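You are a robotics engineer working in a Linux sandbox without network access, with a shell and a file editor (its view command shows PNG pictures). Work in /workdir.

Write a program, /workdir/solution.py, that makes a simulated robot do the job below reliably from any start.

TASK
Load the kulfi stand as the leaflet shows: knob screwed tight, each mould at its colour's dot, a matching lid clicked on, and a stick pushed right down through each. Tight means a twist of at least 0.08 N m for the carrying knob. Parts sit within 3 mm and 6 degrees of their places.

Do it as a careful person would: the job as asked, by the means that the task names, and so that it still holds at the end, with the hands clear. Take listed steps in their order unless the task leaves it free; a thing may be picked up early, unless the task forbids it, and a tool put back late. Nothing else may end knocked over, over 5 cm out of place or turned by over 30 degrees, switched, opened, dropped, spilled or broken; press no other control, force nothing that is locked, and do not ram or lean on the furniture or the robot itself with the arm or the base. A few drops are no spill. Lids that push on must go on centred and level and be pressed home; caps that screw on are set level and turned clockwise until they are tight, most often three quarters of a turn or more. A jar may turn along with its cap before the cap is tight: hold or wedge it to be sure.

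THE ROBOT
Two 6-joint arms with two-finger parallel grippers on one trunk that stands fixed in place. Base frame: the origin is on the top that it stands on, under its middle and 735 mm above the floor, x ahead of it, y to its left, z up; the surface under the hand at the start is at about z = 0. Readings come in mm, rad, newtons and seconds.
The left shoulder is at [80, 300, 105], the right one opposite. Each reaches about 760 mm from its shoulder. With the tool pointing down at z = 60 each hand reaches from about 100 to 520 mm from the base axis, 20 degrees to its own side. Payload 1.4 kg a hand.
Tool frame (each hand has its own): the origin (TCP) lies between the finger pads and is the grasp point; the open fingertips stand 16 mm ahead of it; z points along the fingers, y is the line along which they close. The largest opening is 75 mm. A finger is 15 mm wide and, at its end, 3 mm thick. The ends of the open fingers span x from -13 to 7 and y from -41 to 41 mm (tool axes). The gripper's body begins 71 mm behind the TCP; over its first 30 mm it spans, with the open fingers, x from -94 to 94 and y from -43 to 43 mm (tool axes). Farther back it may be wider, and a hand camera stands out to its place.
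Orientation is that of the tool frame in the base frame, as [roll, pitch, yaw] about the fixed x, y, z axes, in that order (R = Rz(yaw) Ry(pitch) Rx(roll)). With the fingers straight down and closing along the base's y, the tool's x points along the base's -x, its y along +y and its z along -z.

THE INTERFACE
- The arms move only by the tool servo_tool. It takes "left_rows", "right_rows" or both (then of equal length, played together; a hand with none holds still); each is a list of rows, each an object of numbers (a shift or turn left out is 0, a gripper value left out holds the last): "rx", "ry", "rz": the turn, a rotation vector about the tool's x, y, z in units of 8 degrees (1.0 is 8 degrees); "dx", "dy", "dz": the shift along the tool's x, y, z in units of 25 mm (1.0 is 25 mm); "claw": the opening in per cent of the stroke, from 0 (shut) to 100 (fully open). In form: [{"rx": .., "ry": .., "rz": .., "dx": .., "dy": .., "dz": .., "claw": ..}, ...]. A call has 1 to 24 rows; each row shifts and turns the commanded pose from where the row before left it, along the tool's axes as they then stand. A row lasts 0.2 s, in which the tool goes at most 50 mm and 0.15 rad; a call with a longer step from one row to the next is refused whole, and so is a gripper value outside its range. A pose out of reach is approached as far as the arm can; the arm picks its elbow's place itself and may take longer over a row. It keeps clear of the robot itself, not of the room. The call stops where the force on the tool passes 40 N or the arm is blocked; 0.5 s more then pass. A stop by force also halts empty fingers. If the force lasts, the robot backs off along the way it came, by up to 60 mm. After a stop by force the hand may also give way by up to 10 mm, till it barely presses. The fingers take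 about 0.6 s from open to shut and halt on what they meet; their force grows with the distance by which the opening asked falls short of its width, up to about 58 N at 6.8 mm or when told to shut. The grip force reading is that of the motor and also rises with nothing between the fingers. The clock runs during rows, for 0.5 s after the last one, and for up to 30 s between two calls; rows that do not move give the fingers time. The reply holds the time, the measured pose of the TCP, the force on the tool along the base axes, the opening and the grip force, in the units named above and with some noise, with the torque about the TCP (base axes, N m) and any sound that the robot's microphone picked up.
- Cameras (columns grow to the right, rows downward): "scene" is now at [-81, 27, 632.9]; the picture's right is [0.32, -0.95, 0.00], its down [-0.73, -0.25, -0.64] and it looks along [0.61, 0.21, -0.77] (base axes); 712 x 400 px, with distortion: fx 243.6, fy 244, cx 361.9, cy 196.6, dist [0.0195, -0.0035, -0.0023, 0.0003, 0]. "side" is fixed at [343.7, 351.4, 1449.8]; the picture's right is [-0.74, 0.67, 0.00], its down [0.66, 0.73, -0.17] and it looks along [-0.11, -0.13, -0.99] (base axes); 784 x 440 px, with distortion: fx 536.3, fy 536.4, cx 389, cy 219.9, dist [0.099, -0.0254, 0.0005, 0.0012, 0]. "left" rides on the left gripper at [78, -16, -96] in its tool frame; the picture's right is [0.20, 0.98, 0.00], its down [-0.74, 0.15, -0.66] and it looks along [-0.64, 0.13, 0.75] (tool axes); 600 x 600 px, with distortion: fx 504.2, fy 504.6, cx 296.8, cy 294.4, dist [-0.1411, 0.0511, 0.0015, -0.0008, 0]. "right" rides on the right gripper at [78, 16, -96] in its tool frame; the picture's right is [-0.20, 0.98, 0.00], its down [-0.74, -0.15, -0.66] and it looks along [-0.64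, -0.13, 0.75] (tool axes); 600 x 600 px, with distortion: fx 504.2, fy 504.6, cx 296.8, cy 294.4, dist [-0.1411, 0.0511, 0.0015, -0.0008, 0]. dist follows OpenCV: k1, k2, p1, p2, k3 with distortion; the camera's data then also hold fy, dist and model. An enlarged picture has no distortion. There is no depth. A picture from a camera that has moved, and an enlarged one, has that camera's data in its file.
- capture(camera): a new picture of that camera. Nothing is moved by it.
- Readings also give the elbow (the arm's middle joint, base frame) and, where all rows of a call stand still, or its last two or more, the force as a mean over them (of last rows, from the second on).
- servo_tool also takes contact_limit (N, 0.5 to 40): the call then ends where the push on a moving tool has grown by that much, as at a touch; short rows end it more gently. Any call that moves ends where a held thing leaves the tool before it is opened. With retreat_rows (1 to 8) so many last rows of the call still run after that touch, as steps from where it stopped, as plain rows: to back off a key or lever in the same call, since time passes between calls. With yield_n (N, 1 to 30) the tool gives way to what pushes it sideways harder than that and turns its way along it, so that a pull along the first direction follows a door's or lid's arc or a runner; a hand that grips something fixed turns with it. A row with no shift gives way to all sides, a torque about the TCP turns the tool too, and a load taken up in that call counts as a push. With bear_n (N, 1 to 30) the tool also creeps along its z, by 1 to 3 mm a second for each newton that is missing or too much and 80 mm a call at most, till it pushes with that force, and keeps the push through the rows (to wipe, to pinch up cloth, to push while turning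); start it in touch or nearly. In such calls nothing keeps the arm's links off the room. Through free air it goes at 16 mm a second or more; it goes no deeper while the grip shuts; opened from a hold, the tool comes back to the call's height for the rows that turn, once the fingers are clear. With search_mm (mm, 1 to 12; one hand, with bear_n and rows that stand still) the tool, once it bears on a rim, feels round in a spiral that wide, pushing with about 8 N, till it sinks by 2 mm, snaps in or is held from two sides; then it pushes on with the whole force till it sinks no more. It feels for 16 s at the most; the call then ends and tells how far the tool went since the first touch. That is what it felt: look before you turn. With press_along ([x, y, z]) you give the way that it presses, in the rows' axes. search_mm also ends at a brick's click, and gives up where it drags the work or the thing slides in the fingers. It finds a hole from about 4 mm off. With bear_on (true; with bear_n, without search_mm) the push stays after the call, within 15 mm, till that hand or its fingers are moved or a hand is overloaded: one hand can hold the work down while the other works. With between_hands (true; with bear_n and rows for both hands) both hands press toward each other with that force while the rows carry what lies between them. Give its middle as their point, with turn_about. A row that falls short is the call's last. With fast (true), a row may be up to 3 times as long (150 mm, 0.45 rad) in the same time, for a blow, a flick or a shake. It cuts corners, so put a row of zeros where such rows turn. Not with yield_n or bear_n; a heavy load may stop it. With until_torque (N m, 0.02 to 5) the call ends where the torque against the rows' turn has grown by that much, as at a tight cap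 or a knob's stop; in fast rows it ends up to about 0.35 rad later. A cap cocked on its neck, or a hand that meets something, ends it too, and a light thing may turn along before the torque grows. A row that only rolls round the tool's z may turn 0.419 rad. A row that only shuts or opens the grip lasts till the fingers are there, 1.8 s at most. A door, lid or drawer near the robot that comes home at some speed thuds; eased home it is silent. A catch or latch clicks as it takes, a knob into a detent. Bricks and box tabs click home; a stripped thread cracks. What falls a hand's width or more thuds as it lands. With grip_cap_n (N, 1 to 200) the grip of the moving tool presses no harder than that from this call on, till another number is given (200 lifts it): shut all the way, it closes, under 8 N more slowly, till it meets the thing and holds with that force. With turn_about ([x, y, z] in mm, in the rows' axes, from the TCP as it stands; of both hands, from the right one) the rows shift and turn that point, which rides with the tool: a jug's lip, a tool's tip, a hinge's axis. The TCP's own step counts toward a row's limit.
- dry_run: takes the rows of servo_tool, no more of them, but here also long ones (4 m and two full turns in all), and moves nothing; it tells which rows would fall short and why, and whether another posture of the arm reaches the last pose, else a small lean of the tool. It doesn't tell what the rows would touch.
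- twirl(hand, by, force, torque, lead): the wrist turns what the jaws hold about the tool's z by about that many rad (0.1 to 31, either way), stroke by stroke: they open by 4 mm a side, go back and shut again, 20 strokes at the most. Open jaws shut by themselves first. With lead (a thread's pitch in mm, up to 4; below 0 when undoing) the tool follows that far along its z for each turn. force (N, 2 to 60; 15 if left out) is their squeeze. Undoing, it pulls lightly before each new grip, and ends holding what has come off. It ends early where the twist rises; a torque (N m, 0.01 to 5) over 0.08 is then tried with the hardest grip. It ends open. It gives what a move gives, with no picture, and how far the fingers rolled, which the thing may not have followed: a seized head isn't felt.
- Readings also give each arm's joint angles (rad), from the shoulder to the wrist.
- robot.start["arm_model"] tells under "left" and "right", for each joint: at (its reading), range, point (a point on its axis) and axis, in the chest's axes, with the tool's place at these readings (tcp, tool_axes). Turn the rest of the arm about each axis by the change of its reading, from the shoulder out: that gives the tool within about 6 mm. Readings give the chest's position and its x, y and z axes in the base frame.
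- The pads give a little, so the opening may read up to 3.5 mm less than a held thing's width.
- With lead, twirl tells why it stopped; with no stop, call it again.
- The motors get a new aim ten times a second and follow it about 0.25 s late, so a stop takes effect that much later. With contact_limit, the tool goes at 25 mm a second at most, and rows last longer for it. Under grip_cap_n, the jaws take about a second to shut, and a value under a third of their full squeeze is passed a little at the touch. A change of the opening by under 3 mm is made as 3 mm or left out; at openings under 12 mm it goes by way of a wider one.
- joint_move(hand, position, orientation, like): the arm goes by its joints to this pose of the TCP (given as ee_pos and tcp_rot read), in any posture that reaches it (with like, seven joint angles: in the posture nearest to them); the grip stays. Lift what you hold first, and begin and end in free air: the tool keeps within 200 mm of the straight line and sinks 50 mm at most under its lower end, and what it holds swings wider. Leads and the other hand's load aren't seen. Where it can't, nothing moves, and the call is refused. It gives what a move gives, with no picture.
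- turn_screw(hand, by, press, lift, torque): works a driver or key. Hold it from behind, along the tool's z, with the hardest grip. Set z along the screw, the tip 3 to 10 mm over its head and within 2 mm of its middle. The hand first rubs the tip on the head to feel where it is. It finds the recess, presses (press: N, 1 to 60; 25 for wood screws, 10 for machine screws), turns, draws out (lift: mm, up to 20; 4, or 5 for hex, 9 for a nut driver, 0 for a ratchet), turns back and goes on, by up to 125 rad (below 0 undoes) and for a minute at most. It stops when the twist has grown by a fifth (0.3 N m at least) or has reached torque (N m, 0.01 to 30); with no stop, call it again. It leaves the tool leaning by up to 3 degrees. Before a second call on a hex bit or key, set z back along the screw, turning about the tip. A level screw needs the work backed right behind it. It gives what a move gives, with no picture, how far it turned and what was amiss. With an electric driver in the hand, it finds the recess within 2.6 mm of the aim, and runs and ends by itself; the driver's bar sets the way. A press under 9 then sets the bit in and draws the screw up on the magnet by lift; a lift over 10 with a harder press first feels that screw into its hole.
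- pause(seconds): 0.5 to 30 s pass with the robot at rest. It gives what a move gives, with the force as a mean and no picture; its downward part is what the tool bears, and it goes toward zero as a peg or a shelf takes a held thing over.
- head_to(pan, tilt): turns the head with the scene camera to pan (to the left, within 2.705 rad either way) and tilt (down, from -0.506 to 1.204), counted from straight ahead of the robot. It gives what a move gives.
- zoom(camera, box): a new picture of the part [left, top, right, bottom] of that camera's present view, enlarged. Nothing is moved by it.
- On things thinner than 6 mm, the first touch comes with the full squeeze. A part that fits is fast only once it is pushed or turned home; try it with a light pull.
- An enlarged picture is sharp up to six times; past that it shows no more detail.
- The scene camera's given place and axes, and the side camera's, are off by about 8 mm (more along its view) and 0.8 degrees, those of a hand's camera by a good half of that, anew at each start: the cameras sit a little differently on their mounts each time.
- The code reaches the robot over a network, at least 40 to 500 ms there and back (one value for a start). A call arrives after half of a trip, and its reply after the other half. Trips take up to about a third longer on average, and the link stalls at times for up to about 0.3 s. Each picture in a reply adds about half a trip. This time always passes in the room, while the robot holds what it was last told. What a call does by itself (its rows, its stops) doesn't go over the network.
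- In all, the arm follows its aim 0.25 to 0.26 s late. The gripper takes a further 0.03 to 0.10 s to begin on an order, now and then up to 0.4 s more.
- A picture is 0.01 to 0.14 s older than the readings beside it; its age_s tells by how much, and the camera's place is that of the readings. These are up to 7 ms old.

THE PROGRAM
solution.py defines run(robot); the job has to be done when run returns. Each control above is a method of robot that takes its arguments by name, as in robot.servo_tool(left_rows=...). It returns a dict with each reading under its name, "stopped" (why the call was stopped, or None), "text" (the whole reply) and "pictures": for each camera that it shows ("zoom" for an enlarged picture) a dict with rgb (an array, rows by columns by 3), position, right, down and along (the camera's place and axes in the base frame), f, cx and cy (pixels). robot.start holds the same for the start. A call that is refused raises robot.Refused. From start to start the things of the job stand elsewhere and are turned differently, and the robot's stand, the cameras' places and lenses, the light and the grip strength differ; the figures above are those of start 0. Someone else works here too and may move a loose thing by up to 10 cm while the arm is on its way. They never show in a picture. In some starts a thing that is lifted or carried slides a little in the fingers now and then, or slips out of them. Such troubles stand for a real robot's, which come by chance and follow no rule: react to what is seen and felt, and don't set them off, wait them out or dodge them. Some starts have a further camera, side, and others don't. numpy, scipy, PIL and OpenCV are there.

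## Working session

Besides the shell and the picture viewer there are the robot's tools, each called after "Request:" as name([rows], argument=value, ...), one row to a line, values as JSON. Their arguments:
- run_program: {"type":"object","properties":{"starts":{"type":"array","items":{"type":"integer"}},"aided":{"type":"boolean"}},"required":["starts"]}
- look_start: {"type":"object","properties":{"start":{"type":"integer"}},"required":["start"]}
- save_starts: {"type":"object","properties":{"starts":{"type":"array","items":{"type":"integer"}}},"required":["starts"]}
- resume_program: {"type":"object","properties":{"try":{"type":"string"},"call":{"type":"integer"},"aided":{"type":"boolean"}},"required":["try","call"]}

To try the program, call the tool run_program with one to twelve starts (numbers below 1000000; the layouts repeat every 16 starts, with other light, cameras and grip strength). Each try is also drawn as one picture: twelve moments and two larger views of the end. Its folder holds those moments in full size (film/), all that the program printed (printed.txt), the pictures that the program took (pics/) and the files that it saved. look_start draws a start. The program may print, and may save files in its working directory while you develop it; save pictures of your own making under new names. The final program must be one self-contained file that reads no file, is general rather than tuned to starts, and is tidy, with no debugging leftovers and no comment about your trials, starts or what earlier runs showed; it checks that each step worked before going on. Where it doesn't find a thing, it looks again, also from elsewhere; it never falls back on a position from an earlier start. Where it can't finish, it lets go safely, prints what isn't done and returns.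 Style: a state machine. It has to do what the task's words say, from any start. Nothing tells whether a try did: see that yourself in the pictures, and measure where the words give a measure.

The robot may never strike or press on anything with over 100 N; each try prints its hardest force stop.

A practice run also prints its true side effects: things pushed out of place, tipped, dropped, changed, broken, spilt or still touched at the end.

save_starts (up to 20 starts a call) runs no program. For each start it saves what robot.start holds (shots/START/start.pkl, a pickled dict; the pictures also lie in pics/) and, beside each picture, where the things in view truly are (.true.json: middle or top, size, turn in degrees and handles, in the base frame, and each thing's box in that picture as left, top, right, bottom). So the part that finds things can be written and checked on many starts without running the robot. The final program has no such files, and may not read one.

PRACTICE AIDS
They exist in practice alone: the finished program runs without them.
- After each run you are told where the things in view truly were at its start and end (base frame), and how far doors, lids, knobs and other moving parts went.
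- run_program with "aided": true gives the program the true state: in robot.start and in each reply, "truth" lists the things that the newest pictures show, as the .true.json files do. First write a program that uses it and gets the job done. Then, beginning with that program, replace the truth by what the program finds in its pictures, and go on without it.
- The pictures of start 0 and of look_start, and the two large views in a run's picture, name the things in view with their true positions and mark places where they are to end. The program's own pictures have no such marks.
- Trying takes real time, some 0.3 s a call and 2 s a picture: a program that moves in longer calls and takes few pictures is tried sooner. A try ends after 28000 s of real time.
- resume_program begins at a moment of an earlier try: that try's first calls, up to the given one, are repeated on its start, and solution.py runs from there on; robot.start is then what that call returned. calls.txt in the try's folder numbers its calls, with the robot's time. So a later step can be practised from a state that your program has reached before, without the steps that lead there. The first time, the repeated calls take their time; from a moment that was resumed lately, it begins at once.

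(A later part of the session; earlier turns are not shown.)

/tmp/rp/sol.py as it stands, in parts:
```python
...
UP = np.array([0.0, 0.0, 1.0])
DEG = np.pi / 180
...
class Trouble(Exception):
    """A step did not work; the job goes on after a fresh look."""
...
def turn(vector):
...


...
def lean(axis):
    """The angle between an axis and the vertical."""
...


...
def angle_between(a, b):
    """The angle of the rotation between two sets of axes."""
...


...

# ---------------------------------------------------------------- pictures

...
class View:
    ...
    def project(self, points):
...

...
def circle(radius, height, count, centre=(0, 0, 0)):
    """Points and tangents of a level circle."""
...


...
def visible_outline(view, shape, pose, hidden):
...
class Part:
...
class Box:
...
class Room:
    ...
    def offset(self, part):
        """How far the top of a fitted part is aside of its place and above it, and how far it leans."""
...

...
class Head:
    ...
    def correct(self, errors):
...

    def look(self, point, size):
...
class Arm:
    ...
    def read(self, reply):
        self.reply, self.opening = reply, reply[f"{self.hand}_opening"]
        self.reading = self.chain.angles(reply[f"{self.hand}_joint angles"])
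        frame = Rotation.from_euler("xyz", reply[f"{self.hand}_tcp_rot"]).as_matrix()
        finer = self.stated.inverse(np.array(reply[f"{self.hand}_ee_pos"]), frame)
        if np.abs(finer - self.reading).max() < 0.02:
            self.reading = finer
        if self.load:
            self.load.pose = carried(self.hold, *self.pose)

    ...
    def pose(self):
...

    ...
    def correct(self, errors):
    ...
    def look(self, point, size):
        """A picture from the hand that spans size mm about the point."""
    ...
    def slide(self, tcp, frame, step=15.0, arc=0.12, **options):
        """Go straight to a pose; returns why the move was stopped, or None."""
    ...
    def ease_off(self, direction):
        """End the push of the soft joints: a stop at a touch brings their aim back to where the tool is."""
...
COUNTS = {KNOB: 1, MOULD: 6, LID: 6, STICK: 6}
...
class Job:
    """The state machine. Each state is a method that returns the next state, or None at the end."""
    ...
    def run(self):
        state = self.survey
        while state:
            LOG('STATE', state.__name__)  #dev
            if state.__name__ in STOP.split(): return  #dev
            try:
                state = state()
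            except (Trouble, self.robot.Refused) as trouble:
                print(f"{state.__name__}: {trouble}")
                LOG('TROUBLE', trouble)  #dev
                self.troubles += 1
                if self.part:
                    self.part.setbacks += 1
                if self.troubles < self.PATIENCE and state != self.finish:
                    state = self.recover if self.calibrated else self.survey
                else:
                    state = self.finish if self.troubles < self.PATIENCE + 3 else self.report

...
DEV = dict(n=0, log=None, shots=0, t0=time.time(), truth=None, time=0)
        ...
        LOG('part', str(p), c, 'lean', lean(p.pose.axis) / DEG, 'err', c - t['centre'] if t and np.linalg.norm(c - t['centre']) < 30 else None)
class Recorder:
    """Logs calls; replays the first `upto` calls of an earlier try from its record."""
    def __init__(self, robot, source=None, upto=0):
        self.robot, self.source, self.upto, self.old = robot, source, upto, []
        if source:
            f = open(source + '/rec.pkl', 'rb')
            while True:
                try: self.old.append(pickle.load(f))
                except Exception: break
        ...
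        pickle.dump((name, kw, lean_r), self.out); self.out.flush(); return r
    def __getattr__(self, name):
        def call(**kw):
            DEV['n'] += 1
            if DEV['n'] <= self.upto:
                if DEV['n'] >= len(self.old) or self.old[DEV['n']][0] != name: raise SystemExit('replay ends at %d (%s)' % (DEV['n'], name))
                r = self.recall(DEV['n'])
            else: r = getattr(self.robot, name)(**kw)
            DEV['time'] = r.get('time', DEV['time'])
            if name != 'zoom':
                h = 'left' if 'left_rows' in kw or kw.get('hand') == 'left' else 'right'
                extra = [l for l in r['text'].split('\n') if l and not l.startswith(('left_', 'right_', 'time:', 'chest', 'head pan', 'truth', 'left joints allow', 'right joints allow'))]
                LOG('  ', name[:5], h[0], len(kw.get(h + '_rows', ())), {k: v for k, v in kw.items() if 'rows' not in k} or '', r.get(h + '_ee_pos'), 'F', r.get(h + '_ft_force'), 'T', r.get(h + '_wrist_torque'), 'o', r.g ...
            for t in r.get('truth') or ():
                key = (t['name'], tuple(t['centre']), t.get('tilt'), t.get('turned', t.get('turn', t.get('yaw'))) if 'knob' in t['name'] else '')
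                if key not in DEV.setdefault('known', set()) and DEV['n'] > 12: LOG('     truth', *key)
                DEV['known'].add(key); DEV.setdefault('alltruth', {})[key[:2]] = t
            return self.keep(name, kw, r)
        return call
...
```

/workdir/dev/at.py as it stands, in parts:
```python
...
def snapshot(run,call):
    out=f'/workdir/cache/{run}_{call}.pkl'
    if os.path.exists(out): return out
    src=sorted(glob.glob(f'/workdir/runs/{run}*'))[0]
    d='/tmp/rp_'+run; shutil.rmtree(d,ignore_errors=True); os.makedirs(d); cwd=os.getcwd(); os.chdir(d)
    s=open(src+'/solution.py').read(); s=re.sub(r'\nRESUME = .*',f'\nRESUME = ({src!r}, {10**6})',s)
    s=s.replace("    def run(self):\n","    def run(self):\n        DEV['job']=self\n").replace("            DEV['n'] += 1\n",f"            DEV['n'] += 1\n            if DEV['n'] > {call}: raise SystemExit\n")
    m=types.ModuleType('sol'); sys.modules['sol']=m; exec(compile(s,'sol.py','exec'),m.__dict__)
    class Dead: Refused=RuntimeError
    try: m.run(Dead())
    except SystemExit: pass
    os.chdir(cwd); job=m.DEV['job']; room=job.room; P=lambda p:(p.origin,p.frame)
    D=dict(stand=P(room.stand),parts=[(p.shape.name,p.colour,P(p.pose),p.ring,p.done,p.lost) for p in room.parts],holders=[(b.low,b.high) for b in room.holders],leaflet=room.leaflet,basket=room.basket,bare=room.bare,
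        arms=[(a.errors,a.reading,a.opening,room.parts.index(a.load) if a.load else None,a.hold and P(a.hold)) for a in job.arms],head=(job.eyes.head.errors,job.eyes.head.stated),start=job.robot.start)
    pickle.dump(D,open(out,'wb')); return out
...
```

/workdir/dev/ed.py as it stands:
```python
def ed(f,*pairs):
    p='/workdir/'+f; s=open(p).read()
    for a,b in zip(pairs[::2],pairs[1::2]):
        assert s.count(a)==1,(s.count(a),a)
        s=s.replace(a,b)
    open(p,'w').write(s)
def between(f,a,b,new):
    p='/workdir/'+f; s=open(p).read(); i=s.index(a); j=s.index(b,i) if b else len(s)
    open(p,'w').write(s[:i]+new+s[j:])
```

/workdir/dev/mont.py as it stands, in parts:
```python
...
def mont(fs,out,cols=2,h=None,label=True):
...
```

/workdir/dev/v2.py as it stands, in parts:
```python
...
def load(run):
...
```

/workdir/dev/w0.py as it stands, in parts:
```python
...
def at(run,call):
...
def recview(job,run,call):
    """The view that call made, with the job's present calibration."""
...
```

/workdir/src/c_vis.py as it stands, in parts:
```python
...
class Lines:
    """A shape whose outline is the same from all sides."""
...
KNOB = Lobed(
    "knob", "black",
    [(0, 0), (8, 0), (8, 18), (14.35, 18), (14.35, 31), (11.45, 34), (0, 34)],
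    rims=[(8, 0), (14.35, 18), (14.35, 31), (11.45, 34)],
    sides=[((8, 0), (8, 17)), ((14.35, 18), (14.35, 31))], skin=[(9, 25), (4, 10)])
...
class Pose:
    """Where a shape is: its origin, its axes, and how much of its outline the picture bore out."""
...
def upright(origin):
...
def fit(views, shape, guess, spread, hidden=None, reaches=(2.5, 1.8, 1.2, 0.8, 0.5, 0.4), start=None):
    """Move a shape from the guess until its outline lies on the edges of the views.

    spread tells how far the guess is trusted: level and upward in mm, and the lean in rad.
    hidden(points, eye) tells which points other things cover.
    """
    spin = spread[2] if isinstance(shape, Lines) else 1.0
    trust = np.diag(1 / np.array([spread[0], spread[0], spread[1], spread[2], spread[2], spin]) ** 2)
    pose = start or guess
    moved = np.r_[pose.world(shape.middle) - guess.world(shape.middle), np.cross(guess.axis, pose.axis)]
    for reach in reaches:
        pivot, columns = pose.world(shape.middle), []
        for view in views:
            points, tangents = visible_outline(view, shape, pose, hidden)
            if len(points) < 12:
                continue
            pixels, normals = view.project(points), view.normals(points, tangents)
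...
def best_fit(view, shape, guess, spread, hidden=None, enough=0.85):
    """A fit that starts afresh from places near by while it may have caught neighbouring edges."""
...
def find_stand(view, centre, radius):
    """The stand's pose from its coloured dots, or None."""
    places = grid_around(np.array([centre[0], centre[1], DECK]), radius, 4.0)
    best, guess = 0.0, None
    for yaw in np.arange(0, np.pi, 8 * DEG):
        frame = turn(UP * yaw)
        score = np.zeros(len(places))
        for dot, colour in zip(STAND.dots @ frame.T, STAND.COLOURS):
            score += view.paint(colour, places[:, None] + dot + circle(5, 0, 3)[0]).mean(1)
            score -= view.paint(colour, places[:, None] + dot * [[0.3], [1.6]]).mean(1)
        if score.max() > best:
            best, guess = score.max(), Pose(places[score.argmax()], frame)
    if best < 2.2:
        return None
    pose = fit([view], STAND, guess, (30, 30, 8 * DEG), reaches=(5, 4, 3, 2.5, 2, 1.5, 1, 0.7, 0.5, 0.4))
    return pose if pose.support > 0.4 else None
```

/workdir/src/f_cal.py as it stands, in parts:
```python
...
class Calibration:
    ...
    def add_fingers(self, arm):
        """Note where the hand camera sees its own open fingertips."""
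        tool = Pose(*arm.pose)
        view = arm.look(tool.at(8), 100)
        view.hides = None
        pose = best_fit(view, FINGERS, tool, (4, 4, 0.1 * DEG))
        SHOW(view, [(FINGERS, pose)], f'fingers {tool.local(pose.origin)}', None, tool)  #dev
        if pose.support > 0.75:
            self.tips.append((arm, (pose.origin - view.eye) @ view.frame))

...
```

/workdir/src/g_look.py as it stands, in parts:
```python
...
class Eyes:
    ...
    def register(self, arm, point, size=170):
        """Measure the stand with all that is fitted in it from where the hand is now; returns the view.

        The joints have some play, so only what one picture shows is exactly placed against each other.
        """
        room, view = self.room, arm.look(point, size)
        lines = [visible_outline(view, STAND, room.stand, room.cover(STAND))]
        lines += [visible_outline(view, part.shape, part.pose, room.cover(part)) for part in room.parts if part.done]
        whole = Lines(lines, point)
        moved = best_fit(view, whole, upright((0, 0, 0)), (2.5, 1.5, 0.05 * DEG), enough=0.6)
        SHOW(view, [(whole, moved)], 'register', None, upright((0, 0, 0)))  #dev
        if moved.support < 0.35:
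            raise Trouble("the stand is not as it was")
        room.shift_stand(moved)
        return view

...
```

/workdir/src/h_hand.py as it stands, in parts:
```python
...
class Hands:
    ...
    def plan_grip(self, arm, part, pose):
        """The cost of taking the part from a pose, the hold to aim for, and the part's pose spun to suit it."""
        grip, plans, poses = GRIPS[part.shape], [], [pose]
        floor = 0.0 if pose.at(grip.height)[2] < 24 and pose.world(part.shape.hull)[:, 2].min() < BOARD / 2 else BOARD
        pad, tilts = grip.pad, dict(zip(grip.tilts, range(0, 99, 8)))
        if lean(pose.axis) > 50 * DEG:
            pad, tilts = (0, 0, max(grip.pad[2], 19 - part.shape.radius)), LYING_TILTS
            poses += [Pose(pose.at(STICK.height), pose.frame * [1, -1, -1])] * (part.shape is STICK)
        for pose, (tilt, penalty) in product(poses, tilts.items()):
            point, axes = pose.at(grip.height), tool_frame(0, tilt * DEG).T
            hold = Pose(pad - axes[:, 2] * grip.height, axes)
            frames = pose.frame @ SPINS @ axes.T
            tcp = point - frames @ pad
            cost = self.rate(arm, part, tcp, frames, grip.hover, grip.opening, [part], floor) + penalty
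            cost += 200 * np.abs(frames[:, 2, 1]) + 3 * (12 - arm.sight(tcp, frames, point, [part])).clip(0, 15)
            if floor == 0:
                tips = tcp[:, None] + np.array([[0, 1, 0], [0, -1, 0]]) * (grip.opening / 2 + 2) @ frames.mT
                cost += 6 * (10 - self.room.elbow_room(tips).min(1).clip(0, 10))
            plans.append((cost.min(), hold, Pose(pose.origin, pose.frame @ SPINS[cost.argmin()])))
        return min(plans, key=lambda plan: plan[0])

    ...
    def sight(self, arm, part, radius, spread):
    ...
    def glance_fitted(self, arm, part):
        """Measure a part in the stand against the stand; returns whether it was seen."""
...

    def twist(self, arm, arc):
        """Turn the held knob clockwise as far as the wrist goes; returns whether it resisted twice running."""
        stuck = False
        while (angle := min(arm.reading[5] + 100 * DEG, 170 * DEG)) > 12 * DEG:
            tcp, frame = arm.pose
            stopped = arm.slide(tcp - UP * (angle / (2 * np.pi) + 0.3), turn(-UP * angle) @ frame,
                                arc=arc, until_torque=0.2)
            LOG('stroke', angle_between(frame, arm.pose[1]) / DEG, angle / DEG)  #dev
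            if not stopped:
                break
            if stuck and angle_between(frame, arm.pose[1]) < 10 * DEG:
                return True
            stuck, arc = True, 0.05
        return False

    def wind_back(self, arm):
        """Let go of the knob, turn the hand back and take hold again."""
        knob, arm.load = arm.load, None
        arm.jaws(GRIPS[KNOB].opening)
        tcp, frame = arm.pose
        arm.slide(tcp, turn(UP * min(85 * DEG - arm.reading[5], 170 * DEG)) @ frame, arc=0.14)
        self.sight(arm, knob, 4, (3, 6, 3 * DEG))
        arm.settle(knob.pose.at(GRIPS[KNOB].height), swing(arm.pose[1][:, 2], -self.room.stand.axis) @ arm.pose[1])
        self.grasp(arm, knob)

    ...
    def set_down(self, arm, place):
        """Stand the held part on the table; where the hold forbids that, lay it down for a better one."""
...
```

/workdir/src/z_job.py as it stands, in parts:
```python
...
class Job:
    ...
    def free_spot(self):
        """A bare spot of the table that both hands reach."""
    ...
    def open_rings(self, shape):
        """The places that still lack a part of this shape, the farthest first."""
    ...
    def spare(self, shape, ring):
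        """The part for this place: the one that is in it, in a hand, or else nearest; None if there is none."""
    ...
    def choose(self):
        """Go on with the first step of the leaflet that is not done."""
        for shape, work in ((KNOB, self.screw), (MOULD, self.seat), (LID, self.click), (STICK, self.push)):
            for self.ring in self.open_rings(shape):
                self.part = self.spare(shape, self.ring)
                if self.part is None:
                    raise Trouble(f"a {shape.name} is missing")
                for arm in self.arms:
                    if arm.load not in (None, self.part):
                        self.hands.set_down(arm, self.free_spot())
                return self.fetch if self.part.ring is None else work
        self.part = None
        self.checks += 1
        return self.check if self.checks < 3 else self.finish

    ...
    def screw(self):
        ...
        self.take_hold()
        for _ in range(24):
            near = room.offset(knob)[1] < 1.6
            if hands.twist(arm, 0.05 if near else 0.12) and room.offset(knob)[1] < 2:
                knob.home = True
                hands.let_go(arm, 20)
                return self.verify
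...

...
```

View /workdir/runs/018_start9/film.png

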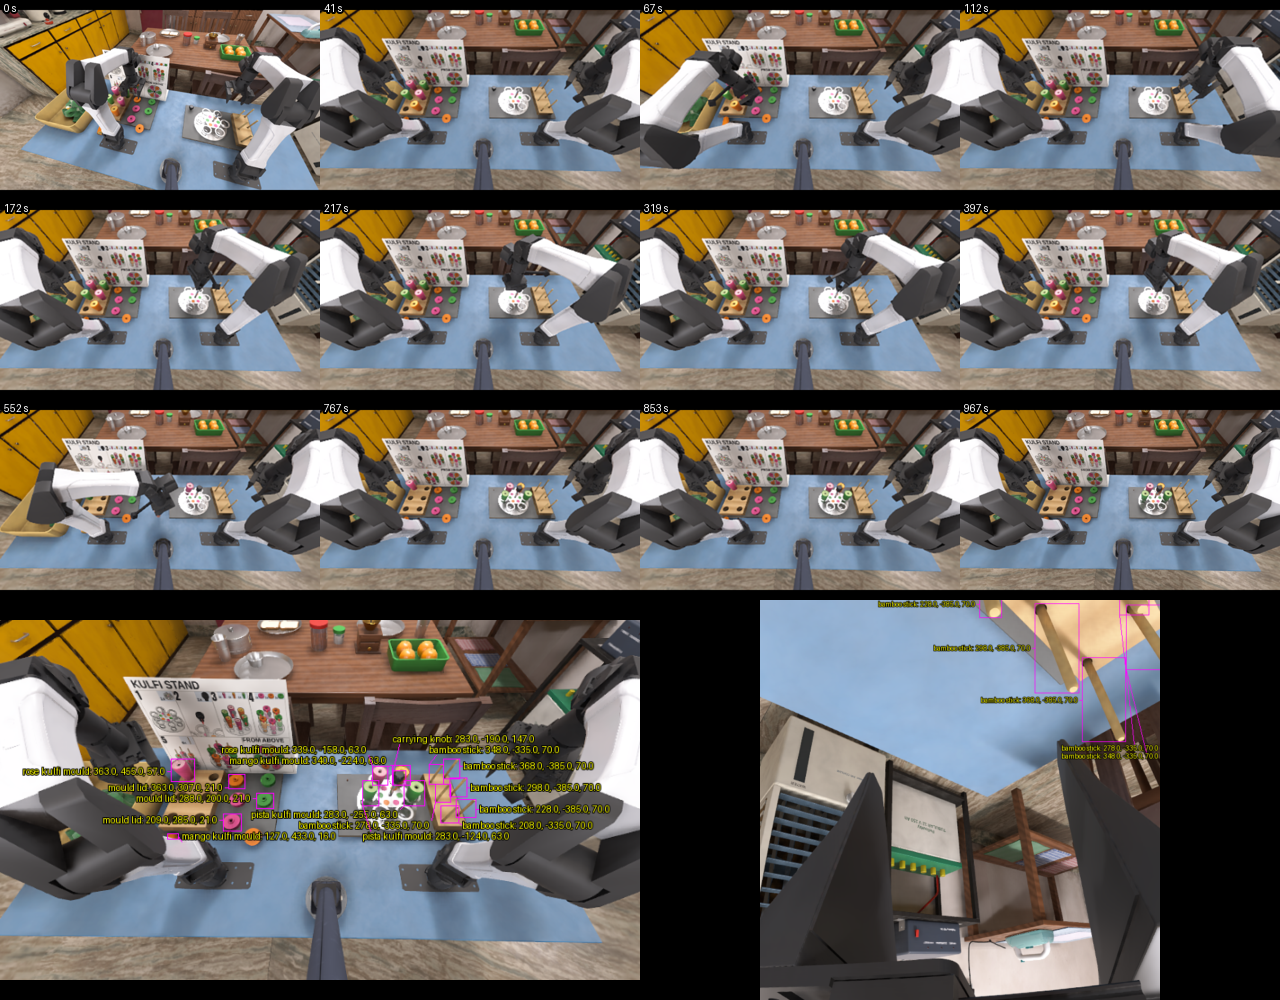

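```bash
cd /workdir && cat > /tmp/e.py <<'EOF'
exec(open('/workdir/dev/ed.py').read())
ed('src/h_hand.py','pose.at(grip.height)[2] < 24 and','pose.at(grip.height)[2] < 45 and',
'''    def twist(self, arm, arc):
        """Turn the held knob clockwise as far as the wrist goes; returns whether it resisted twice running."""
        stuck = False
''','''    def twist(self, arm, arc, weight):
        """Turn the held knob clockwise as far as the wrist goes; returns whether it resisted twice running.

        The hand aims weight mm too low, which holds the stand down.
        """
        stuck = False
        if weight:
            arm.slide(arm.pose[0] - UP * weight, arm.pose[1])
''','''            if stuck and angle_between(frame, arm.pose[1]) < 10 * DEG:
                return True
            stuck, arc = True, 0.05
        return False
''','''            if stuck and angle_between(frame, arm.pose[1]) < 10 * DEG:
                return True
            stuck, arc = True, 0.05
        if weight:
            arm.ease_off(-UP)
        return False
''','''        self.sight(arm, knob, 4, (3, 6, 3 * DEG))
''','''        if not self.glance_fitted(arm, knob):
            raise Trouble("the knob is not seen on the stud")
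''')
ed('src/c_vis.py','''    spread tells how far the guess is trusted: level and upward in mm, and the lean in rad.
''','''    spread tells how far the guess is trusted: level and upward in mm, the lean and perhaps the yaw in rad.
''','''    spin = spread[2] if isinstance(shape, Lines) else 1.0
    trust = np.diag(1 / np.array([spread[0], spread[0], spread[1], spread[2], spread[2], spin]) ** 2)
''','''    trust = np.diag(1 / np.array([*spread, 1.0])[[0, 0, 1, 2, 2, 3]] ** 2)
''','(30, 30, 8 * DEG), reaches','(30, 30, 8 * DEG, 8 * DEG), reaches')
ed('src/f_cal.py','(4, 4, 0.1 * DEG))','(4, 4, 0.1 * DEG, 0.1 * DEG))')
ed('src/g_look.py','''        whole = Lines(lines, point)
        moved = best_fit(view, whole, upright((0, 0, 0)), (2.5, 1.5, 0.05 * DEG), enough=0.6)
''','''        whole, moved = Lines(lines, point), upright((0, 0, 0))
        for yaw in (0, -4, 4, -8, 8, -12, -16, -20, -25):
            if moved.support < (0.45 if abs(yaw) < 5 else 0.35):
                rotation = turn(UP * yaw * DEG)
                guess = Pose(room.stand.origin - rotation @ room.stand.origin, rotation)
                found = best_fit(view, whole, guess, (2.5, 1.5, 0.05 * DEG, 0.4 * DEG), enough=0.6)
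                moved = max(moved, found, key=lambda pose: pose.support)
''',"SHOW(view, [(whole, moved)], 'register', None, upright((0, 0, 0)))","SHOW(view, [(whole, moved)], f'register yaw {moved.frame[1, 0] / DEG:.2f}', None, upright((0, 0, 0)))")
ed('src/z_job.py','''        for _ in range(24):
            near = room.offset(knob)[1] < 1.6
            if hands.twist(arm, 0.05 if near else 0.12) and room.offset(knob)[1] < 2:
''','''        axes = room.stand.frame
        for _ in range(24):
            near, follows = room.offset(knob)[1] < 1.8, angle_between(axes, room.stand.frame) > 5 * DEG
            if hands.twist(arm, 0.05 if near or follows else 0.12, 10 * follows) and room.offset(knob)[1] < 2:
''','''            for self.ring in self.open_rings(shape):
                self.part = self.spare(shape, self.ring)
                if self.part is None:
                    raise Trouble(f"a {shape.name} is missing")
                for arm in self.arms:
                    if arm.load not in (None, self.part):
                        self.hands.set_down(arm, self.free_spot())
                return self.fetch if self.part.ring is None else work
        self.part = None
''','''            rings = self.open_rings(shape)
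            options = [(part, ring) for ring in rings if (part := self.spare(shape, ring))]
            if options:
                self.part, self.ring = min(options, key=lambda option: (
                    option[0] not in held, option[0].setbacks, option[0].ring is None))
                for arm in self.arms:
                    if arm.load not in (None, self.part):
                        self.hands.set_down(arm, self.free_spot())
                return self.fetch if self.part.ring is None else work
            if rings:
                raise Trouble(f"a {shape.name} is missing")
''','''        for shape, work in ((KNOB''','''        self.part, held = None, [arm.load for arm in self.arms]
        for shape, work in ((KNOB''')
EOF
python3 /tmp/e.py && cat > dev/w2.py <<'EOF'
exec(open('/workdir/dev/w0.py').read())
def SHOW(view,items,text,*a): print(text,items[0][1].support)
job=at('018_start2',210); v=recview(job,'018_start2',211); job.right.look=lambda *a:v
job.eyes.register(job.right,job.room.stand.at(90))
job=at('018_start9',402); part=[p for p in job.room.parts if lean(p.pose.axis)>1][0]
c,h,p=job.hands.plan_grip(job.left,part,part.pose); print(c,lean(-h.axis)/DEG)
EOF
python3 dev/w2.py; python3 build.py 018_start9 402
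```

```text
/workdir/cache/018_start2_210.pkl
register yaw -2.22 0.8263004780320018
203.99156167204686 59.99999999999999
2125 lines
```

```bash
cd /workdir && cp dev/devpart.py dev/devpart_old.py && cat > /tmp/e.py <<'EOF'
exec(open('/workdir/dev/ed.py').read())
between('dev/devpart.py','class Recorder:','    def __getattr__','''def SNAP(job, state):
    room = job.room; P = lambda p: p and (p.origin, p.frame); I = lambda p: room.parts.index(p) if p else None
    start = {k: v for k, v in job.robot.start.items() if k not in ('truth', 'text')}
    start['pictures'] = {k: dict(p, rgb=p['rgb'].shape) for k, p in start['pictures'].items()}
    D = dict(state=state, stand=P(room.stand), parts=[dict(vars(p), shape=p.shape.name, pose=P(p.pose)) for p in room.parts],
             holders=[(b.low, b.high) for b in room.holders], leaflet=room.leaflet, basket=room.basket, bare=np.packbits(room.bare),
             arms=[(a.errors, a.reading, a.opening, I(a.load), P(a.hold), a.random) for a in job.arms], head=(job.eyes.head.errors, job.eyes.head.stated),
             start=start, part=I(job.part), job={k: v for k, v in vars(job).items() if k in ('ring', 'calibrated', 'checks', 'troubles', 'hints')})
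    os.makedirs('snaps', exist_ok=True)
    if not os.path.exists('snaps/%d.pkl' % DEV['n']): pickle.dump(D, open('snaps/%d.pkl' % DEV['n'], 'wb'))
def RESTORE(job, D):
    if not D: return job.survey
    room = job.room; P = lambda p: p and Pose(*p); S = {s.name: s for s in COUNTS}
    room.stand = P(D['stand']); room.parts = [Part(**dict(p, shape=S[p['shape']], pose=P(p['pose']))) for p in D['parts']]; I = lambda i: None if i is None else room.parts[i]
    room.holders = [Box(*b) for b in D['holders']]; room.leaflet, room.basket = D['leaflet'], D['basket']
    room.bare = np.unpackbits(D['bare'])[:room.bare.size].reshape(room.bare.shape) > 0
    for a, (e, q, o, l, h, r) in zip(job.arms, D['arms']):
        a.correct(e); a.reading, a.opening, a.load, a.hold, a.random = q, o, I(l), P(h), r
    job.eyes.head.errors, job.eyes.head.stated = D['head']; vars(job).update(D['job']); job.part = I(D['part'])
    return getattr(job, BEGIN or D['state'])
def LOAD(source, first):
    D = pickle.load(open(f'{source}/snaps/{first}.pkl', 'rb'))
    for p in D['start']['pictures'].values(): p['rgb'] = np.zeros(p['rgb'], np.uint8)
    return D
def RECORDS(source):
    f = open(source + '/rec.pkl', 'rb'); old = {}
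    while True:
        try: r = pickle.load(f)
        except Exception: break
        old[r[3] if len(r) > 3 else len(old)] = r[:3]
    pics = sorted(glob.glob(source + '/pics/*_zoom.png'), key=lambda f: int(os.path.basename(f).split('_')[0]))
    for n in sorted(old)[::-1]:
        for k, p in old[n][2].get('pictures', {}).items():
            if not os.path.isabs(p['file']): p['file'] = pics.pop() if k == 'zoom' else source + '/' + p['file']
    return old
class Recorder:
    """Logs calls; begins at a snapshot of an earlier try and replays its calls up to `upto`."""
    def __init__(self, robot, source=None, first=0, upto=0):
        self.robot, self.upto, self.old = robot, upto, RECORDS(source) if upto > first else {}
        self.out = open('rec.pkl', 'wb'); self.Refused = getattr(robot, 'Refused', RuntimeError)
        DEV['snap'] = LOAD(source, first) if first else None
        self.start = DEV['snap']['start'] if first else self.keep('start', {}, self.recall(0) if source else robot.start)
        DEV['n'] = first
    def recall(self, n):
        r = self.old[n][2]
        return dict(r, pictures={k: dict(p, rgb=cv2.imread(p['file'])[..., ::-1].copy()) for k, p in r.get('pictures', {}).items()})
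    def keep(self, name, kw, r):
        lean_r = dict(r, pictures={k: dict({a: b for a, b in p.items() if a != 'rgb'}, file=p.get('file') or 'pics/%03d_%s.png' % (DEV['n'], k)) for k, p in (r.get('pictures') or {}).items()})
        pickle.dump((name, kw, lean_r, DEV['n']), self.out); self.out.flush(); return r
''')
ed('dev/devpart.py',"DEV['n'] >= len(self.old) or","DEV['n'] not in self.old or")
ed('src/z_job.py','''        state = self.survey
        while state:
''','''        state = self.survey
        state = RESTORE(self, DEV['snap'])  #dev
        while state:
            SNAP(self, state.__name__)  #dev
''')
EOF
python3 /tmp/e.py
cat > build.py <<'EOF'
import glob,sys,re,os
def text(final=False,resume=()):
    s=''.join(open(f).read() for f in sorted(glob.glob('/workdir/src/*.py')))
    if final: return ''.join(l for l in s.splitlines(True) if not l.rstrip().endswith('#dev'))
    return s+open('/workdir/dev/devpart.py').read()+f'RESUME = {resume!r}\n'+''.join(f'{k} = {os.environ.get(k,"")!r}\n' for k in ('STOP','DROP','BEGIN'))
def resume(a):
    return (sorted(glob.glob(f'/workdir/runs/{a[0]}*'))[0],int(a[1]),int(a[2]) if len(a)>2 else 0) if a else ()
if __name__=='__main__':
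    a=sys.argv[1:]
    s=text(True) if a==['final'] else text(False,resume(a))
    compile(s,'solution.py','exec'); open('/workdir/solution.py','w').write(s); print(len(s.splitlines()),'lines')
EOF
cat > replay.py <<'EOF'
# replay.py RUN FROM [UPTO]: current code from the snapshot at call FROM (0: the start) on the recorded replies
import sys,os,glob,shutil,build,types
a=(sys.argv[1:]+[10**6])[:3]
shutil.rmtree('/tmp/rp',ignore_errors=True); os.makedirs('/tmp/rp'); os.chdir('/tmp/rp')
s=build.text(False,build.resume(a)); open('/tmp/rp/sol.py','w').write(s)
m=types.ModuleType('sol'); sys.modules['sol']=m
exec(compile(s,'/tmp/rp/sol.py','exec'),m.__dict__); m.DEV['draw']=True
class Dead:
    Refused=RuntimeError
    def __getattr__(s,n): raise SystemExit('replay over')
m.run(Dead())
EOF
cat > dev/w0.py <<'EOF'
# at(run, call): Job restored from a snapshot, with the current src; recview(job, run, call): a recorded view
import sys,os; sys.path[:0]=['/workdir','/workdir/dev']
import build; exec(compile(build.text(),'sol','exec'))
from mont import mont
os.makedirs('/tmp/w',exist_ok=True); os.chdir('/tmp/w')
def LOG(*a): pass
def folder(run): return sorted(glob.glob(f'/workdir/runs/{run}*'))[0]
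def at(run,call):
    D=LOAD(folder(run),call)
    class R: Refused=RuntimeError
    rb=R(); rb.start=D['start']; job=Job(rb); RESTORE(job,D); return job
_old={}
def recview(job,run,call):
    name,kw,r=_old.setdefault(run,None) and _old[run][call] or _old.__setitem__(run,RECORDS(folder(run))) or _old[run][call]
    p=dict(r['pictures']['zoom']); p['rgb']=cv2.imread(p['file'])[...,::-1].copy(); job.robot.zoom=lambda **k:dict(pictures=dict(zoom=p))
    cam={'scene':job.eyes.head,'left':job.left,'right':job.right}[kw['camera']]
    if kw['camera']!='scene': cam.opening=r.get(cam.hand+'_opening') or next(_old[run][n][2][cam.hand+'_opening'] for n in range(call,0,-1) if cam.hand+'_opening' in _old[run][n][2])
    return cam.look(np.array([200.,0,0]),100)
def overlay(view,items,hidden=None,text=None):
    im=view.rgb[...,::-1].copy()
    for shape,pose in items:
        for u in view.project(visible_outline(view,shape,pose,hidden)[0]): cv2.circle(im,(int(u[0]*16),int(u[1]*16)),16,(0,0,255) if shape.name not in('mould','lid') else (255,0,0),-1,cv2.LINE_AA,4)
    if text: cv2.putText(im,text,(4,20),0,0.7,(0,255,255),2)
    return im
EOF
cat > dev/views.py <<'EOF'
# montage of the zoom pictures of given calls: views.py RUN COLS HEIGHT call...
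exec(open('/workdir/dev/w0.py').read())
old=RECORDS(folder(sys.argv[1])); mont([old[int(n)][2]['pictures']['zoom']['file'] for n in sys.argv[4:]],'/tmp/a.png',int(sys.argv[2]),int(sys.argv[3]) or None)
EOF
cat > /tmp/conv.py <<'EOF'
import pickle,os,numpy as np
for run,call,state in (('018_start9',402,'choose'),):
    D=pickle.load(open(f'/workdir/cache/{run}_{call}.pkl','rb'))
    st={k:v for k,v in D['start'].items() if k not in('truth','text')}; st['pictures']={k:dict(p,rgb=p['rgb'].shape) for k,p in st['pictures'].items()}
    D.update(state=state,start=st,part=None,job=dict(calibrated=True),bare=np.packbits(D['bare']),parts=[dict(shape=n,colour=c,pose=p,ring=r,done=d,lost=l,home=d) for n,c,p,r,d,l in D['parts']],arms=[(*a,np.random.default_rng(0)) for a in D['arms']])
    os.makedirs(f'/workdir/runs/{run}/snaps',exist_ok=True); pickle.dump(D,open(f'/workdir/runs/{run}/snaps/{call}.pkl','wb'))
EOF
python3 /tmp/conv.py; grep -E "^40[0-3]\|" runs/018_start9/log.txt | grep -v truth | cut -c1-150; grep -E "^ *40[0-3] " runs/018_start9/calls.txt | cut -c1-100;  python3 build.py 018_start9 402
```

```text
400|749    servo r 10 {'contact_limit': 22} [281.9, -255.8, 136.8] F [-1.9, -0.2, -2.0] T [-0.01, -0.08, 0.01] o 53.8 0.0  
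400|749 STATE verify
401|749 see register sup 0.64 [ 0.09 -0.46  0.19] lean 0.05 d [ 0.12 -0.32  0.47]
401|749 see green mould True sup 0.72 [ 277.08 -258.07   17.62] lean 0.94 d [ 0.31  0.2  -2.26]
401|749 seated green mould True (1.6277962815890985, -0.14856708685144326, 0.018442168580468987)
401|749 STATE choose
401|749 STATE fetch
402|753    servo r 16  [233.6, -415.8, 202.5] F [1.1, 1.5, -2.2] T [-0.05, -0.03, 0.02] o 53.8 0.1  
402|753 plan_grip orange mould cost inf tilt 45.0
402|753 TROUBLE the left hand cannot get at the orange mould
402|753 STATE recover
403|753 see stand sup 0.67 [ 276.2  -190.78   63.69] lean 0.38
403|753 STATE check
400 748.7 s servo_tool
401 748.9 s zoom
402 753.4 s servo_tool
403 753.8 s zoom
2153 lines
```

Request:
resume_program(try="018_start9", call=402, aided=true)

```text
start 9: the program ran to its end; ended at 1372 s after 342 calls; force stops 0; side effects: none; picture: runs/019_start9/film.png
truly, at the start (base frame, mm): pista kulfi mould middle [288.0, 455.0, 57.0], turned -90.0 degrees; bamboo stick middle [208.0, -335.0, 70.0], turned -90.0 degrees; mango kulfi mould middle [213.0, 375.0, 57.0], turned -90.0 degrees; bamboo stick middle [278.0, -335.0, 70.0], turned -90.0 degrees; rose kulfi mould middle [363.0, 455.0, 57.0], turned -90.0 degrees; bamboo stick middle [348.0, -335.0, 70.0], turned -90.0 degrees; pista kulfi mould middle [363.0, 375.0, 57.0], turned -90.0 degrees; bamboo stick middle [228.0, -385.0, 70.0], turned -90.0 degrees; mango kulfi mould middle [127.0, 433.0, 16.0], turned 115.0 degrees; bamboo stick middle [298.0, -385.0, 70.0], turned -90.0 degrees; rose kulfi mould middle [288.0, 375.0, 57.0], turned -90.0 degrees; bamboo stick middle [368.0, -385.0, 70.0], turned -90.0 degrees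; carrying knob middle [373.0, -70.0, 29.0], turned -90.0 degrees; mould lid middle [288.0, 200.0, 21.0], turned -90.0 degrees; mould lid middle [363.0, 307.0, 21.0], turned 80.0 degrees; mould lid middle [209.0, 285.0, 21.0], turned -90.0 degrees
truly, at the end (base frame, mm): pista kulfi mould middle [283.0, -255.0, 63.0], turned 166.0 degrees; bamboo stick middle [208.0, -335.0, 70.0], turned -90.0 degrees; mango kulfi mould middle [340.0, -224.0, 63.0], turned 34.0 degrees; bamboo stick middle [278.0, -335.0, 70.0], turned -90.0 degrees; rose kulfi mould middle [226.0, -222.0, 63.0], turned 138.0 degrees; bamboo stick middle [348.0, -335.0, 70.0], turned -90.0 degrees; pista kulfi mould middle [283.0, -124.0, 63.0], turned -173.0 degrees; bamboo stick middle [228.0, -385.0, 70.0], turned -90.0 degrees; mango kulfi mould middle [184.0, -92.0, 28.0], turned -6.0 degrees; bamboo stick middle [298.0, -385.0, 70.0], turned -90.0 degrees; rose kulfi mould middle [339.0, -158.0, 63.0], turned 127.0 degrees; bamboo stick middle [368.0, -385.0, 70.0], turned -90.0 degrees; carrying knob middle [283.0, -190.0, 147.0], turned -106.0 degrees; mould lid middle [288.0, 200.0, 21.0], turned -90.0 degrees; mould lid middle [363.0, 307.0, 21.0], turned 80.0 degrees; mould lid middle [209.0, 285.0, 21.0], turned -90.0 degrees
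fetch: the hand was stopped short of the orange mould
fetch: the hand was stopped short of the orange mould
fetch: the hand was stopped short of the orange mould
fetch: the hand was stopped short of the orange mould
fetch: the hand was stopped short of the orange mould
fetch: the hand was stopped short of the orange mould
fetch: the hand was stopped short of the orange mould
fetch: the hand was stopped short of the orange mould
fetch: the hand was stopped short of the orange mould
fetch: the hand was stopped short of the orange mould
insert: the orange mould slipped out of the fingers
fetch: the right hand cannot get at the orange mould
fetch: the right hand cannot get at the orange mould
fetch: the right hand cannot get at the orange mould
fetch: the right hand cannot get at the orange mould
fetch: the right hand cannot get at the orange mould
Not done: 1 x mould, 6 x lid, 6 x stick.
```

```bash
cd /workdir && grep -v "truth\|settle" runs/019_start9/log.txt | head -16 | cut -c1-250; echo ...;  grep -E "plan_grip|take off|TROUBLE|bring|hold|truth mango|heard" runs/019_start9/log.txt | cut -c1-200 | sed -n '30,110p'
```

```text
402|0 STATE choose
402|0 STATE fetch
402|0 plan_grip orange mould cost 203.99 tilt 60.0
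403|756    servo l 8  [90.2, 423.4, 63.5] F [4.0, -3.0, -2.5] T [0.04, 0.14, 0.05] o 58.2 0.0  
404|756 see orange mould True sup 0.75 [164.59 452.93  12.71] lean 82.16 d [ 2.05  0.61 -0.74]
405|758    servo l 3  [92.3, 425.1, 49.8] F [-0.3, 2.1, 3.6] T [-0.14, 0.12, 0.08] o 58.2 0.2  
406|760    servo l 7 {'contact_limit': 22} [92.5, 424.5, 41.5] F [0.2, 1.0, 0.9] T [-0.06, 0.04, 0.02] o 58.2 0.0  left hand out of reach, approached as far as the arm can: row 4 (row 4: the arm would meet the robot's body; short by 5.0 mm and 0.0 ra
407|760 see orange mould True sup 0.83 [164.88 453.06  12.95] lean 82.23 d [0.24 0.22 0.19]
407|760 take off [ 6.3   4.77 17.66]
407|760 TROUBLE the hand was stopped short of the orange mould
407|760 STATE recover
408|766    servo l 24 {'contact_limit': 22} [92.4, 425.1, 151.3] F [0.3, -0.4, -1.9] T [0.07, 0.01, 0.02] o 58.2 0.1  
409|767    servo l 1 {'contact_limit': 22} [92.3, 425.9, 154.0] F [2.2, 0.7, 2.1] T [0.04, 0.01, 0.03] o 58.2 0.2  
410|769    servo l 6  [232.7, 420.9, 206.3] F [-5.8, -0.8, -7.7] T [-0.04, -0.09, -0.13] o 58.2 0.1  
411|769 see stand sup 0.65 [ 276.14 -190.68   63.97] lean 0.41
411|769 STATE check
...
517|954 take off [ 6.35  4.18 18.67]
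517|954 TROUBLE the hand was stopped short of the orange mould
528|977 plan_grip orange mould cost 216.41 tilt 60.0
533|983 take off [ 6.29  5.04 17.77]
533|983 TROUBLE the hand was stopped short of the orange mould
544|1006 plan_grip orange mould cost 250.66 tilt 60.0
549|1012 take off [ 6.39  4.26 15.95]
549|1012 TROUBLE the hand was stopped short of the orange mould
560|1036 plan_grip orange mould cost 356.92 tilt 60.0
565|1042 take off [ 6.62  4.56 15.81]
565|1042 TROUBLE the hand was stopped short of the orange mould
576|1066 plan_grip orange mould cost 408.0 tilt 60.0
581|1072 take off [ 6.52  3.79 17.42]
581|1072 TROUBLE the hand was stopped short of the orange mould
592|1096 plan_grip orange mould cost 421.64 tilt 60.0
597|1102 take off [ 6.65  4.56 19.41]
597|1102 TROUBLE the hand was stopped short of the orange mould
608|1126 plan_grip orange mould cost 499.27 tilt 90.0
613|1132 take off [-2.27 -1.29 -0.17]
617|1138      truth mango kulfi mould (128.0, 434.0, 17.0) 84 
618|1140      truth mango kulfi mould (128.0, 434.0, 63.0) 83 
619|1140      truth mango kulfi mould (128.0, 433.0, 64.0) 83 
619|1140 hold [ 0.32 -0.   -0.6 ] [57.28  1.27 -0.38]
619|1140 bring orange mould cost 143.87
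620|1147      truth mango kulfi mould (223.0, 396.0, 87.0) 87 
621|1152      truth mango kulfi mould (180.0, 22.0, 37.0) 84 
622|1152      truth mango kulfi mould (179.0, 22.0, 37.0) 84 
622|1152 hold [-1.05  0.86  0.61] [57.28  1.19 -0.27]
623|1154      truth mango kulfi mould (177.0, 22.0, 25.0) 84 
624|1155      truth mango kulfi mould (177.0, 22.0, 17.0) 84 
625|1156      truth mango kulfi mould (175.0, 22.0, 16.0) 83 
628|1164 plan_grip orange mould cost 426.89 tilt 90.0
635|1176 take off [ 1.43 -1.8   2.41]
640|1182      truth mango kulfi mould (176.0, 22.0, 17.0) 83 
641|1185      truth mango kulfi mould (175.0, 21.0, 56.0) 85 
642|1185 hold [ 0.29 -1.05 -0.05] [-57.29  -0.19  -0.64]
642|1185 bring orange mould cost 194.08
643|1194      truth mango kulfi mould (165.0, 17.0, 75.0) 81 
644|1196      truth mango kulfi mould (176.0, 20.0, 38.0) 85 
645|1196 hold [-0.37 -0.06 -0.51] [-57.29   0.11  -0.93]
646|1198      truth mango kulfi mould (177.0, 22.0, 24.0) 85 
647|1199      truth mango kulfi mould (177.0, 20.0, 22.0) 85 
648|1200      truth mango kulfi mould (177.0, 20.0, 20.0) 86 
649|1201      truth mango kulfi mould (177.0, 21.0, 16.0) 83 
651|1204 plan_grip orange mould cost 79.92 tilt 60.0
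658|1217 take off [-0.56 -1.74 -1.23]
664|1224      truth mango kulfi mould (177.0, 21.0, 17.0) 83 
665|1228      truth mango kulfi mould (177.0, 21.0, 63.0) 83 
666|1228 hold [-0.67  0.13  0.14] [ 49.58  -0.08 -28.72]
666|1228 bring orange mould cost 199.91
667|1229      truth mango kulfi mould (177.0, 22.0, 81.0) 83 
668|1233      truth mango kulfi mould (163.0, 9.0, 79.0) 69 
669|1237      truth mango kulfi mould (177.0, 20.0, 62.0) 1 
670|1237 hold [-0.81  0.4   0.1 ] [ 49.67  -0.07 -28.57]
671|1239      truth mango kulfi mould (178.0, 21.0, 50.0) 1 
672|1240      truth mango kulfi mould (177.0, 22.0, 45.0) 0 
675|1244 plan_grip orange mould cost 30.06 tilt 20.0
683|1256 take off [-0.12 -0.55  1.42]
684|1258      truth mango kulfi mould (176.0, 22.0, 45.0) 0 
685|1261      truth mango kulfi mould (175.0, 21.0, 88.0) 1 
686|1261 hold [-2.33 -0.15  0.15] [-19.64   0.1  -53.82]
686|1261 bring orange mould cost 122.85
687|1265      truth mango kulfi mould (209.0, -62.0, 59.0) 13 
688|1266      truth mango kulfi mould (184.0, -92.0, 28.0) 83 
689|1268 TROUBLE the orange mould slipped out of the fingers
710|1304 plan_grip orange mould cost inf tilt 45.0
710|1304 TROUBLE the right hand cannot get at the orange mould
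719|1322 plan_grip orange mould cost inf tilt 45.0
719|1322 TROUBLE the right hand cannot get at the orange mould
727|1337 plan_grip orange mould cost inf tilt 45.0
727|1337 TROUBLE the right hand cannot get at the orange mould
735|1351 plan_grip orange mould cost inf tilt 45.0
735|1351 TROUBLE the right hand cannot get at the orange mould
743|1366 plan_grip orange mould cost inf tilt 45.0
743|1366 TROUBLE the right hand cannot get at the orange mould
```

```bash
cd /workdir && grep -E "^(68[3-9]|690|70[0-9]|710)\|" runs/019_start9/log.txt | grep -v "settle" | cut -c1-330 | head -50; grep -E "^406\|" runs/019_start9/log.txt; python3 dev/views.py 019_start9 3 420 686 $(grep -E "^(70[0-9]|69[0-9]) .*zoom" runs/019_start9/calls.txt | tail -2 | cut -d' ' -f1)
```

```text
683|1256 see orange mould True sup 0.8 [171.13  22.22   1.6 ] lean 0.54 d [ 1.19  0.3  -0.31]
683|1256 take off [-0.12 -0.55  1.42]
684|1258    servo r 1 {'grip_cap_n': 30} [175.0, 19.6, 80.2] F [-0.1, -0.5, 0.1] T [0.03, 0.01, 0.01] o 41.3 26.4  
684|1258      truth mango kulfi mould (176.0, 22.0, 45.0) 0 
685|1261    servo r 11 {'contact_limit': 22} [174.9, 17.9, 123.2] F [-1.2, -0.4, -2.7] T [0.06, 0.0, -0.04] o 41.3 26.3  
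685|1261      truth mango kulfi mould (175.0, 21.0, 88.0) 1 
686|1261 see orange mould True sup 0.78 [170.21  19.29  44.94] lean 1.05 d [ 0.06 -0.49  1.27]
686|1261 hold [-2.33 -0.15  0.15] [-19.64   0.1  -53.82]
686|1261 STATE insert
686|1261 bring orange mould cost 122.85
687|1265    servo r 9  [207.0, -66.9, 162.2] F [0.1, 2.0, 1.3] T [0.03, 0.0, 0.01] o 42.4 0.0  
687|1265      truth mango kulfi mould (209.0, -62.0, 59.0) 13 
688|1266    servo r 9  [207.8, -69.0, 162.8] F [-0.8, 1.1, 0.7] T [0.11, -0.01, 0.07] o 8.3 0.0 stopped in row 1 (right hand): the held thing left the tool; the comma stopped in row 1 (right hand): the held thing left the tool; the commanded pose is now the measured one
688|1266      truth mango kulfi mould (184.0, -92.0, 28.0) 83 
689|1268    pause r 0 {'seconds': 1.5} [207.3, -68.6, 162.9] F [0.7, 0.4, -0.4] T [0.01, 0.02, 0.02] o 0.3 0.0  
689|1268 TROUBLE the orange mould slipped out of the fingers
689|1268 STATE recover
690|1270    servo r 7 {'contact_limit': 22} [206.7, -68.9, 187.9] F [-0.8, -2.6, -4.0] T [0.09, -0.05, 0.05] o 0.3 0.1  
703|1289 see orange mould True sup 0.88 [195.04 -52.56  28.15] lean 87.15 d [-0.14  0.07  0.34]
703|1289 see orange mould True sup 0.84 [194.96 -52.56  28.15] lean 87.14 d [-0.22  0.07  0.35]
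703|1289 see orange mould True sup 0.84 [195.07 -52.47  28.05] lean 87.1 d [-0.15  0.18  0.28]
703|1289 see discover orange mould 1 sup 0.87 [195.18 -52.63  27.79] lean 87.13 d [ 5.1  -1.5   8.05]
703|1289 see orange mould True sup 0.89 [197.99 -53.39  21.71] lean 83.85 d [-0.08  0.04  0.19]
703|1289 see orange mould True sup 0.88 [197.86 -53.37  21.82] lean 83.88 d [-0.19  0.06  0.27]
703|1289 see orange mould True sup 0.86 [197.89 -53.27  21.81] lean 83.92 d [-0.15  0.15  0.23]
703|1289 see discover orange mould 1 sup 0.89 [198.06 -53.43  21.52] lean 83.85 d [1.92 0.89 4.34]
704|1295    servo r 5  [264.1, -325.4, 206.7] F [-2.0, 3.1, -5.7] T [-0.05, -0.16, -0.14] o 74.9 0.0  
705|1298    servo r 10  [124.2, -101.2, 175.8] F [1.1, -1.0, -0.5] T [0.06, 0.05, 0.04] o 74.9 0.1  
707|1301    servo r 8  [147.0, -141.2, 173.5] F [-0.2, 1.8, 1.2] T [-0.03, 0.01, -0.06] o 74.9 0.0  
709|1304    servo r 8  [188.0, -150.9, 172.2] F [-1.4, -2.3, -1.0] T [0.12, -0.03, -0.04] o 74.9 0.1  
710|1304 see orange mould True sup 0.75 [197.24 -53.55  22.15] lean 83.35 d [ 1.92 -1.49  0.92]
710|1304 see orange mould True sup 0.75 [196.84 -52.97  21.95] lean 83.39 d [ 1.36 -0.84  0.7 ]
710|1304 see orange mould True sup 0.79 [195.29 -52.29  21.35] lean 83.18 d [-0.   -0.23  0.26]
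710|1304 see orange mould True sup 0.88 [197.73 -53.29  22.18] lean 83.64 d [ 2.17 -1.15  0.73]
710|1304 see orange mould True sup 0.87 [197.6  -53.26  22.3 ] lean 83.66 d [ 2.05 -1.13  0.84]
710|1304 see orange mould True sup 0.85 [197.61 -53.15  22.32] lean 83.73 d [ 2.09 -1.04  0.8 ]
710|1304 see discover orange mould 4 sup 0.8 [195.31 -52.06  21.15] lean 83.26 d [-3.13 -2.77  4.43]
710|1304 part green lid [363.46 200.46  19.94] lean 0.0 err None
710|1304 part green lid [284.15 199.86  21.  ] lean 0.0 err [-3.85 -0.14  0.  ]
710|1304 part orange lid [358.94 307.16  20.66] lean 0.0 err [-4.06  0.16 -0.34]
710|1304 part pink lid [284.04 285.03  21.48] lean 0.0 err None
710|1304 part pink lid [204.63 285.21  20.97] lean 0.0 err [-4.37  0.21 -0.03]
710|1304 part green mould [ 276.22 -126.31   61.92] lean 0.53 err [-6.78 -2.31 -1.08]
710|1304 part pink mould [ 333.24 -159.65   61.9 ] lean 0.69 err [-5.76 -1.65 -1.1 ]
710|1304 part orange mould [ 334.52 -225.18   62.27] lean 1.01 err [-5.48 -1.18 -0.73]
710|1304 part green mould [ 277.21 -257.25   62.19] lean 0.87 err [-5.79 -2.25 -0.81]
710|1304 part pink mould [ 219.69 -225.23   62.29] lean 0.75 err [-5.31 -2.23 -0.71]
710|1304 part knob [ 276.77 -192.15  146.59] lean 0.36 err [-6.23 -2.15 -0.41]
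710|1304 part stick [ 363.96 -388.68   68.84] lean 0.58 err [-4.04 -3.68 -1.16]
710|1304 part stick [ 339.98 -338.32   70.6 ] lean 0.29 err [-8.02 -3.32  0.6 ]
406|760    servo l 7 {'contact_limit': 22} [92.5, 424.5, 41.5] F [0.2, 1.0, 0.9] T [-0.06, 0.04, 0.02] o 58.2 0.0  left hand out of reach, approached as far as the arm can: row 4 (row 4: the arm would meet the robot's body; short by 5.0 mm and 0.0 rad)
```

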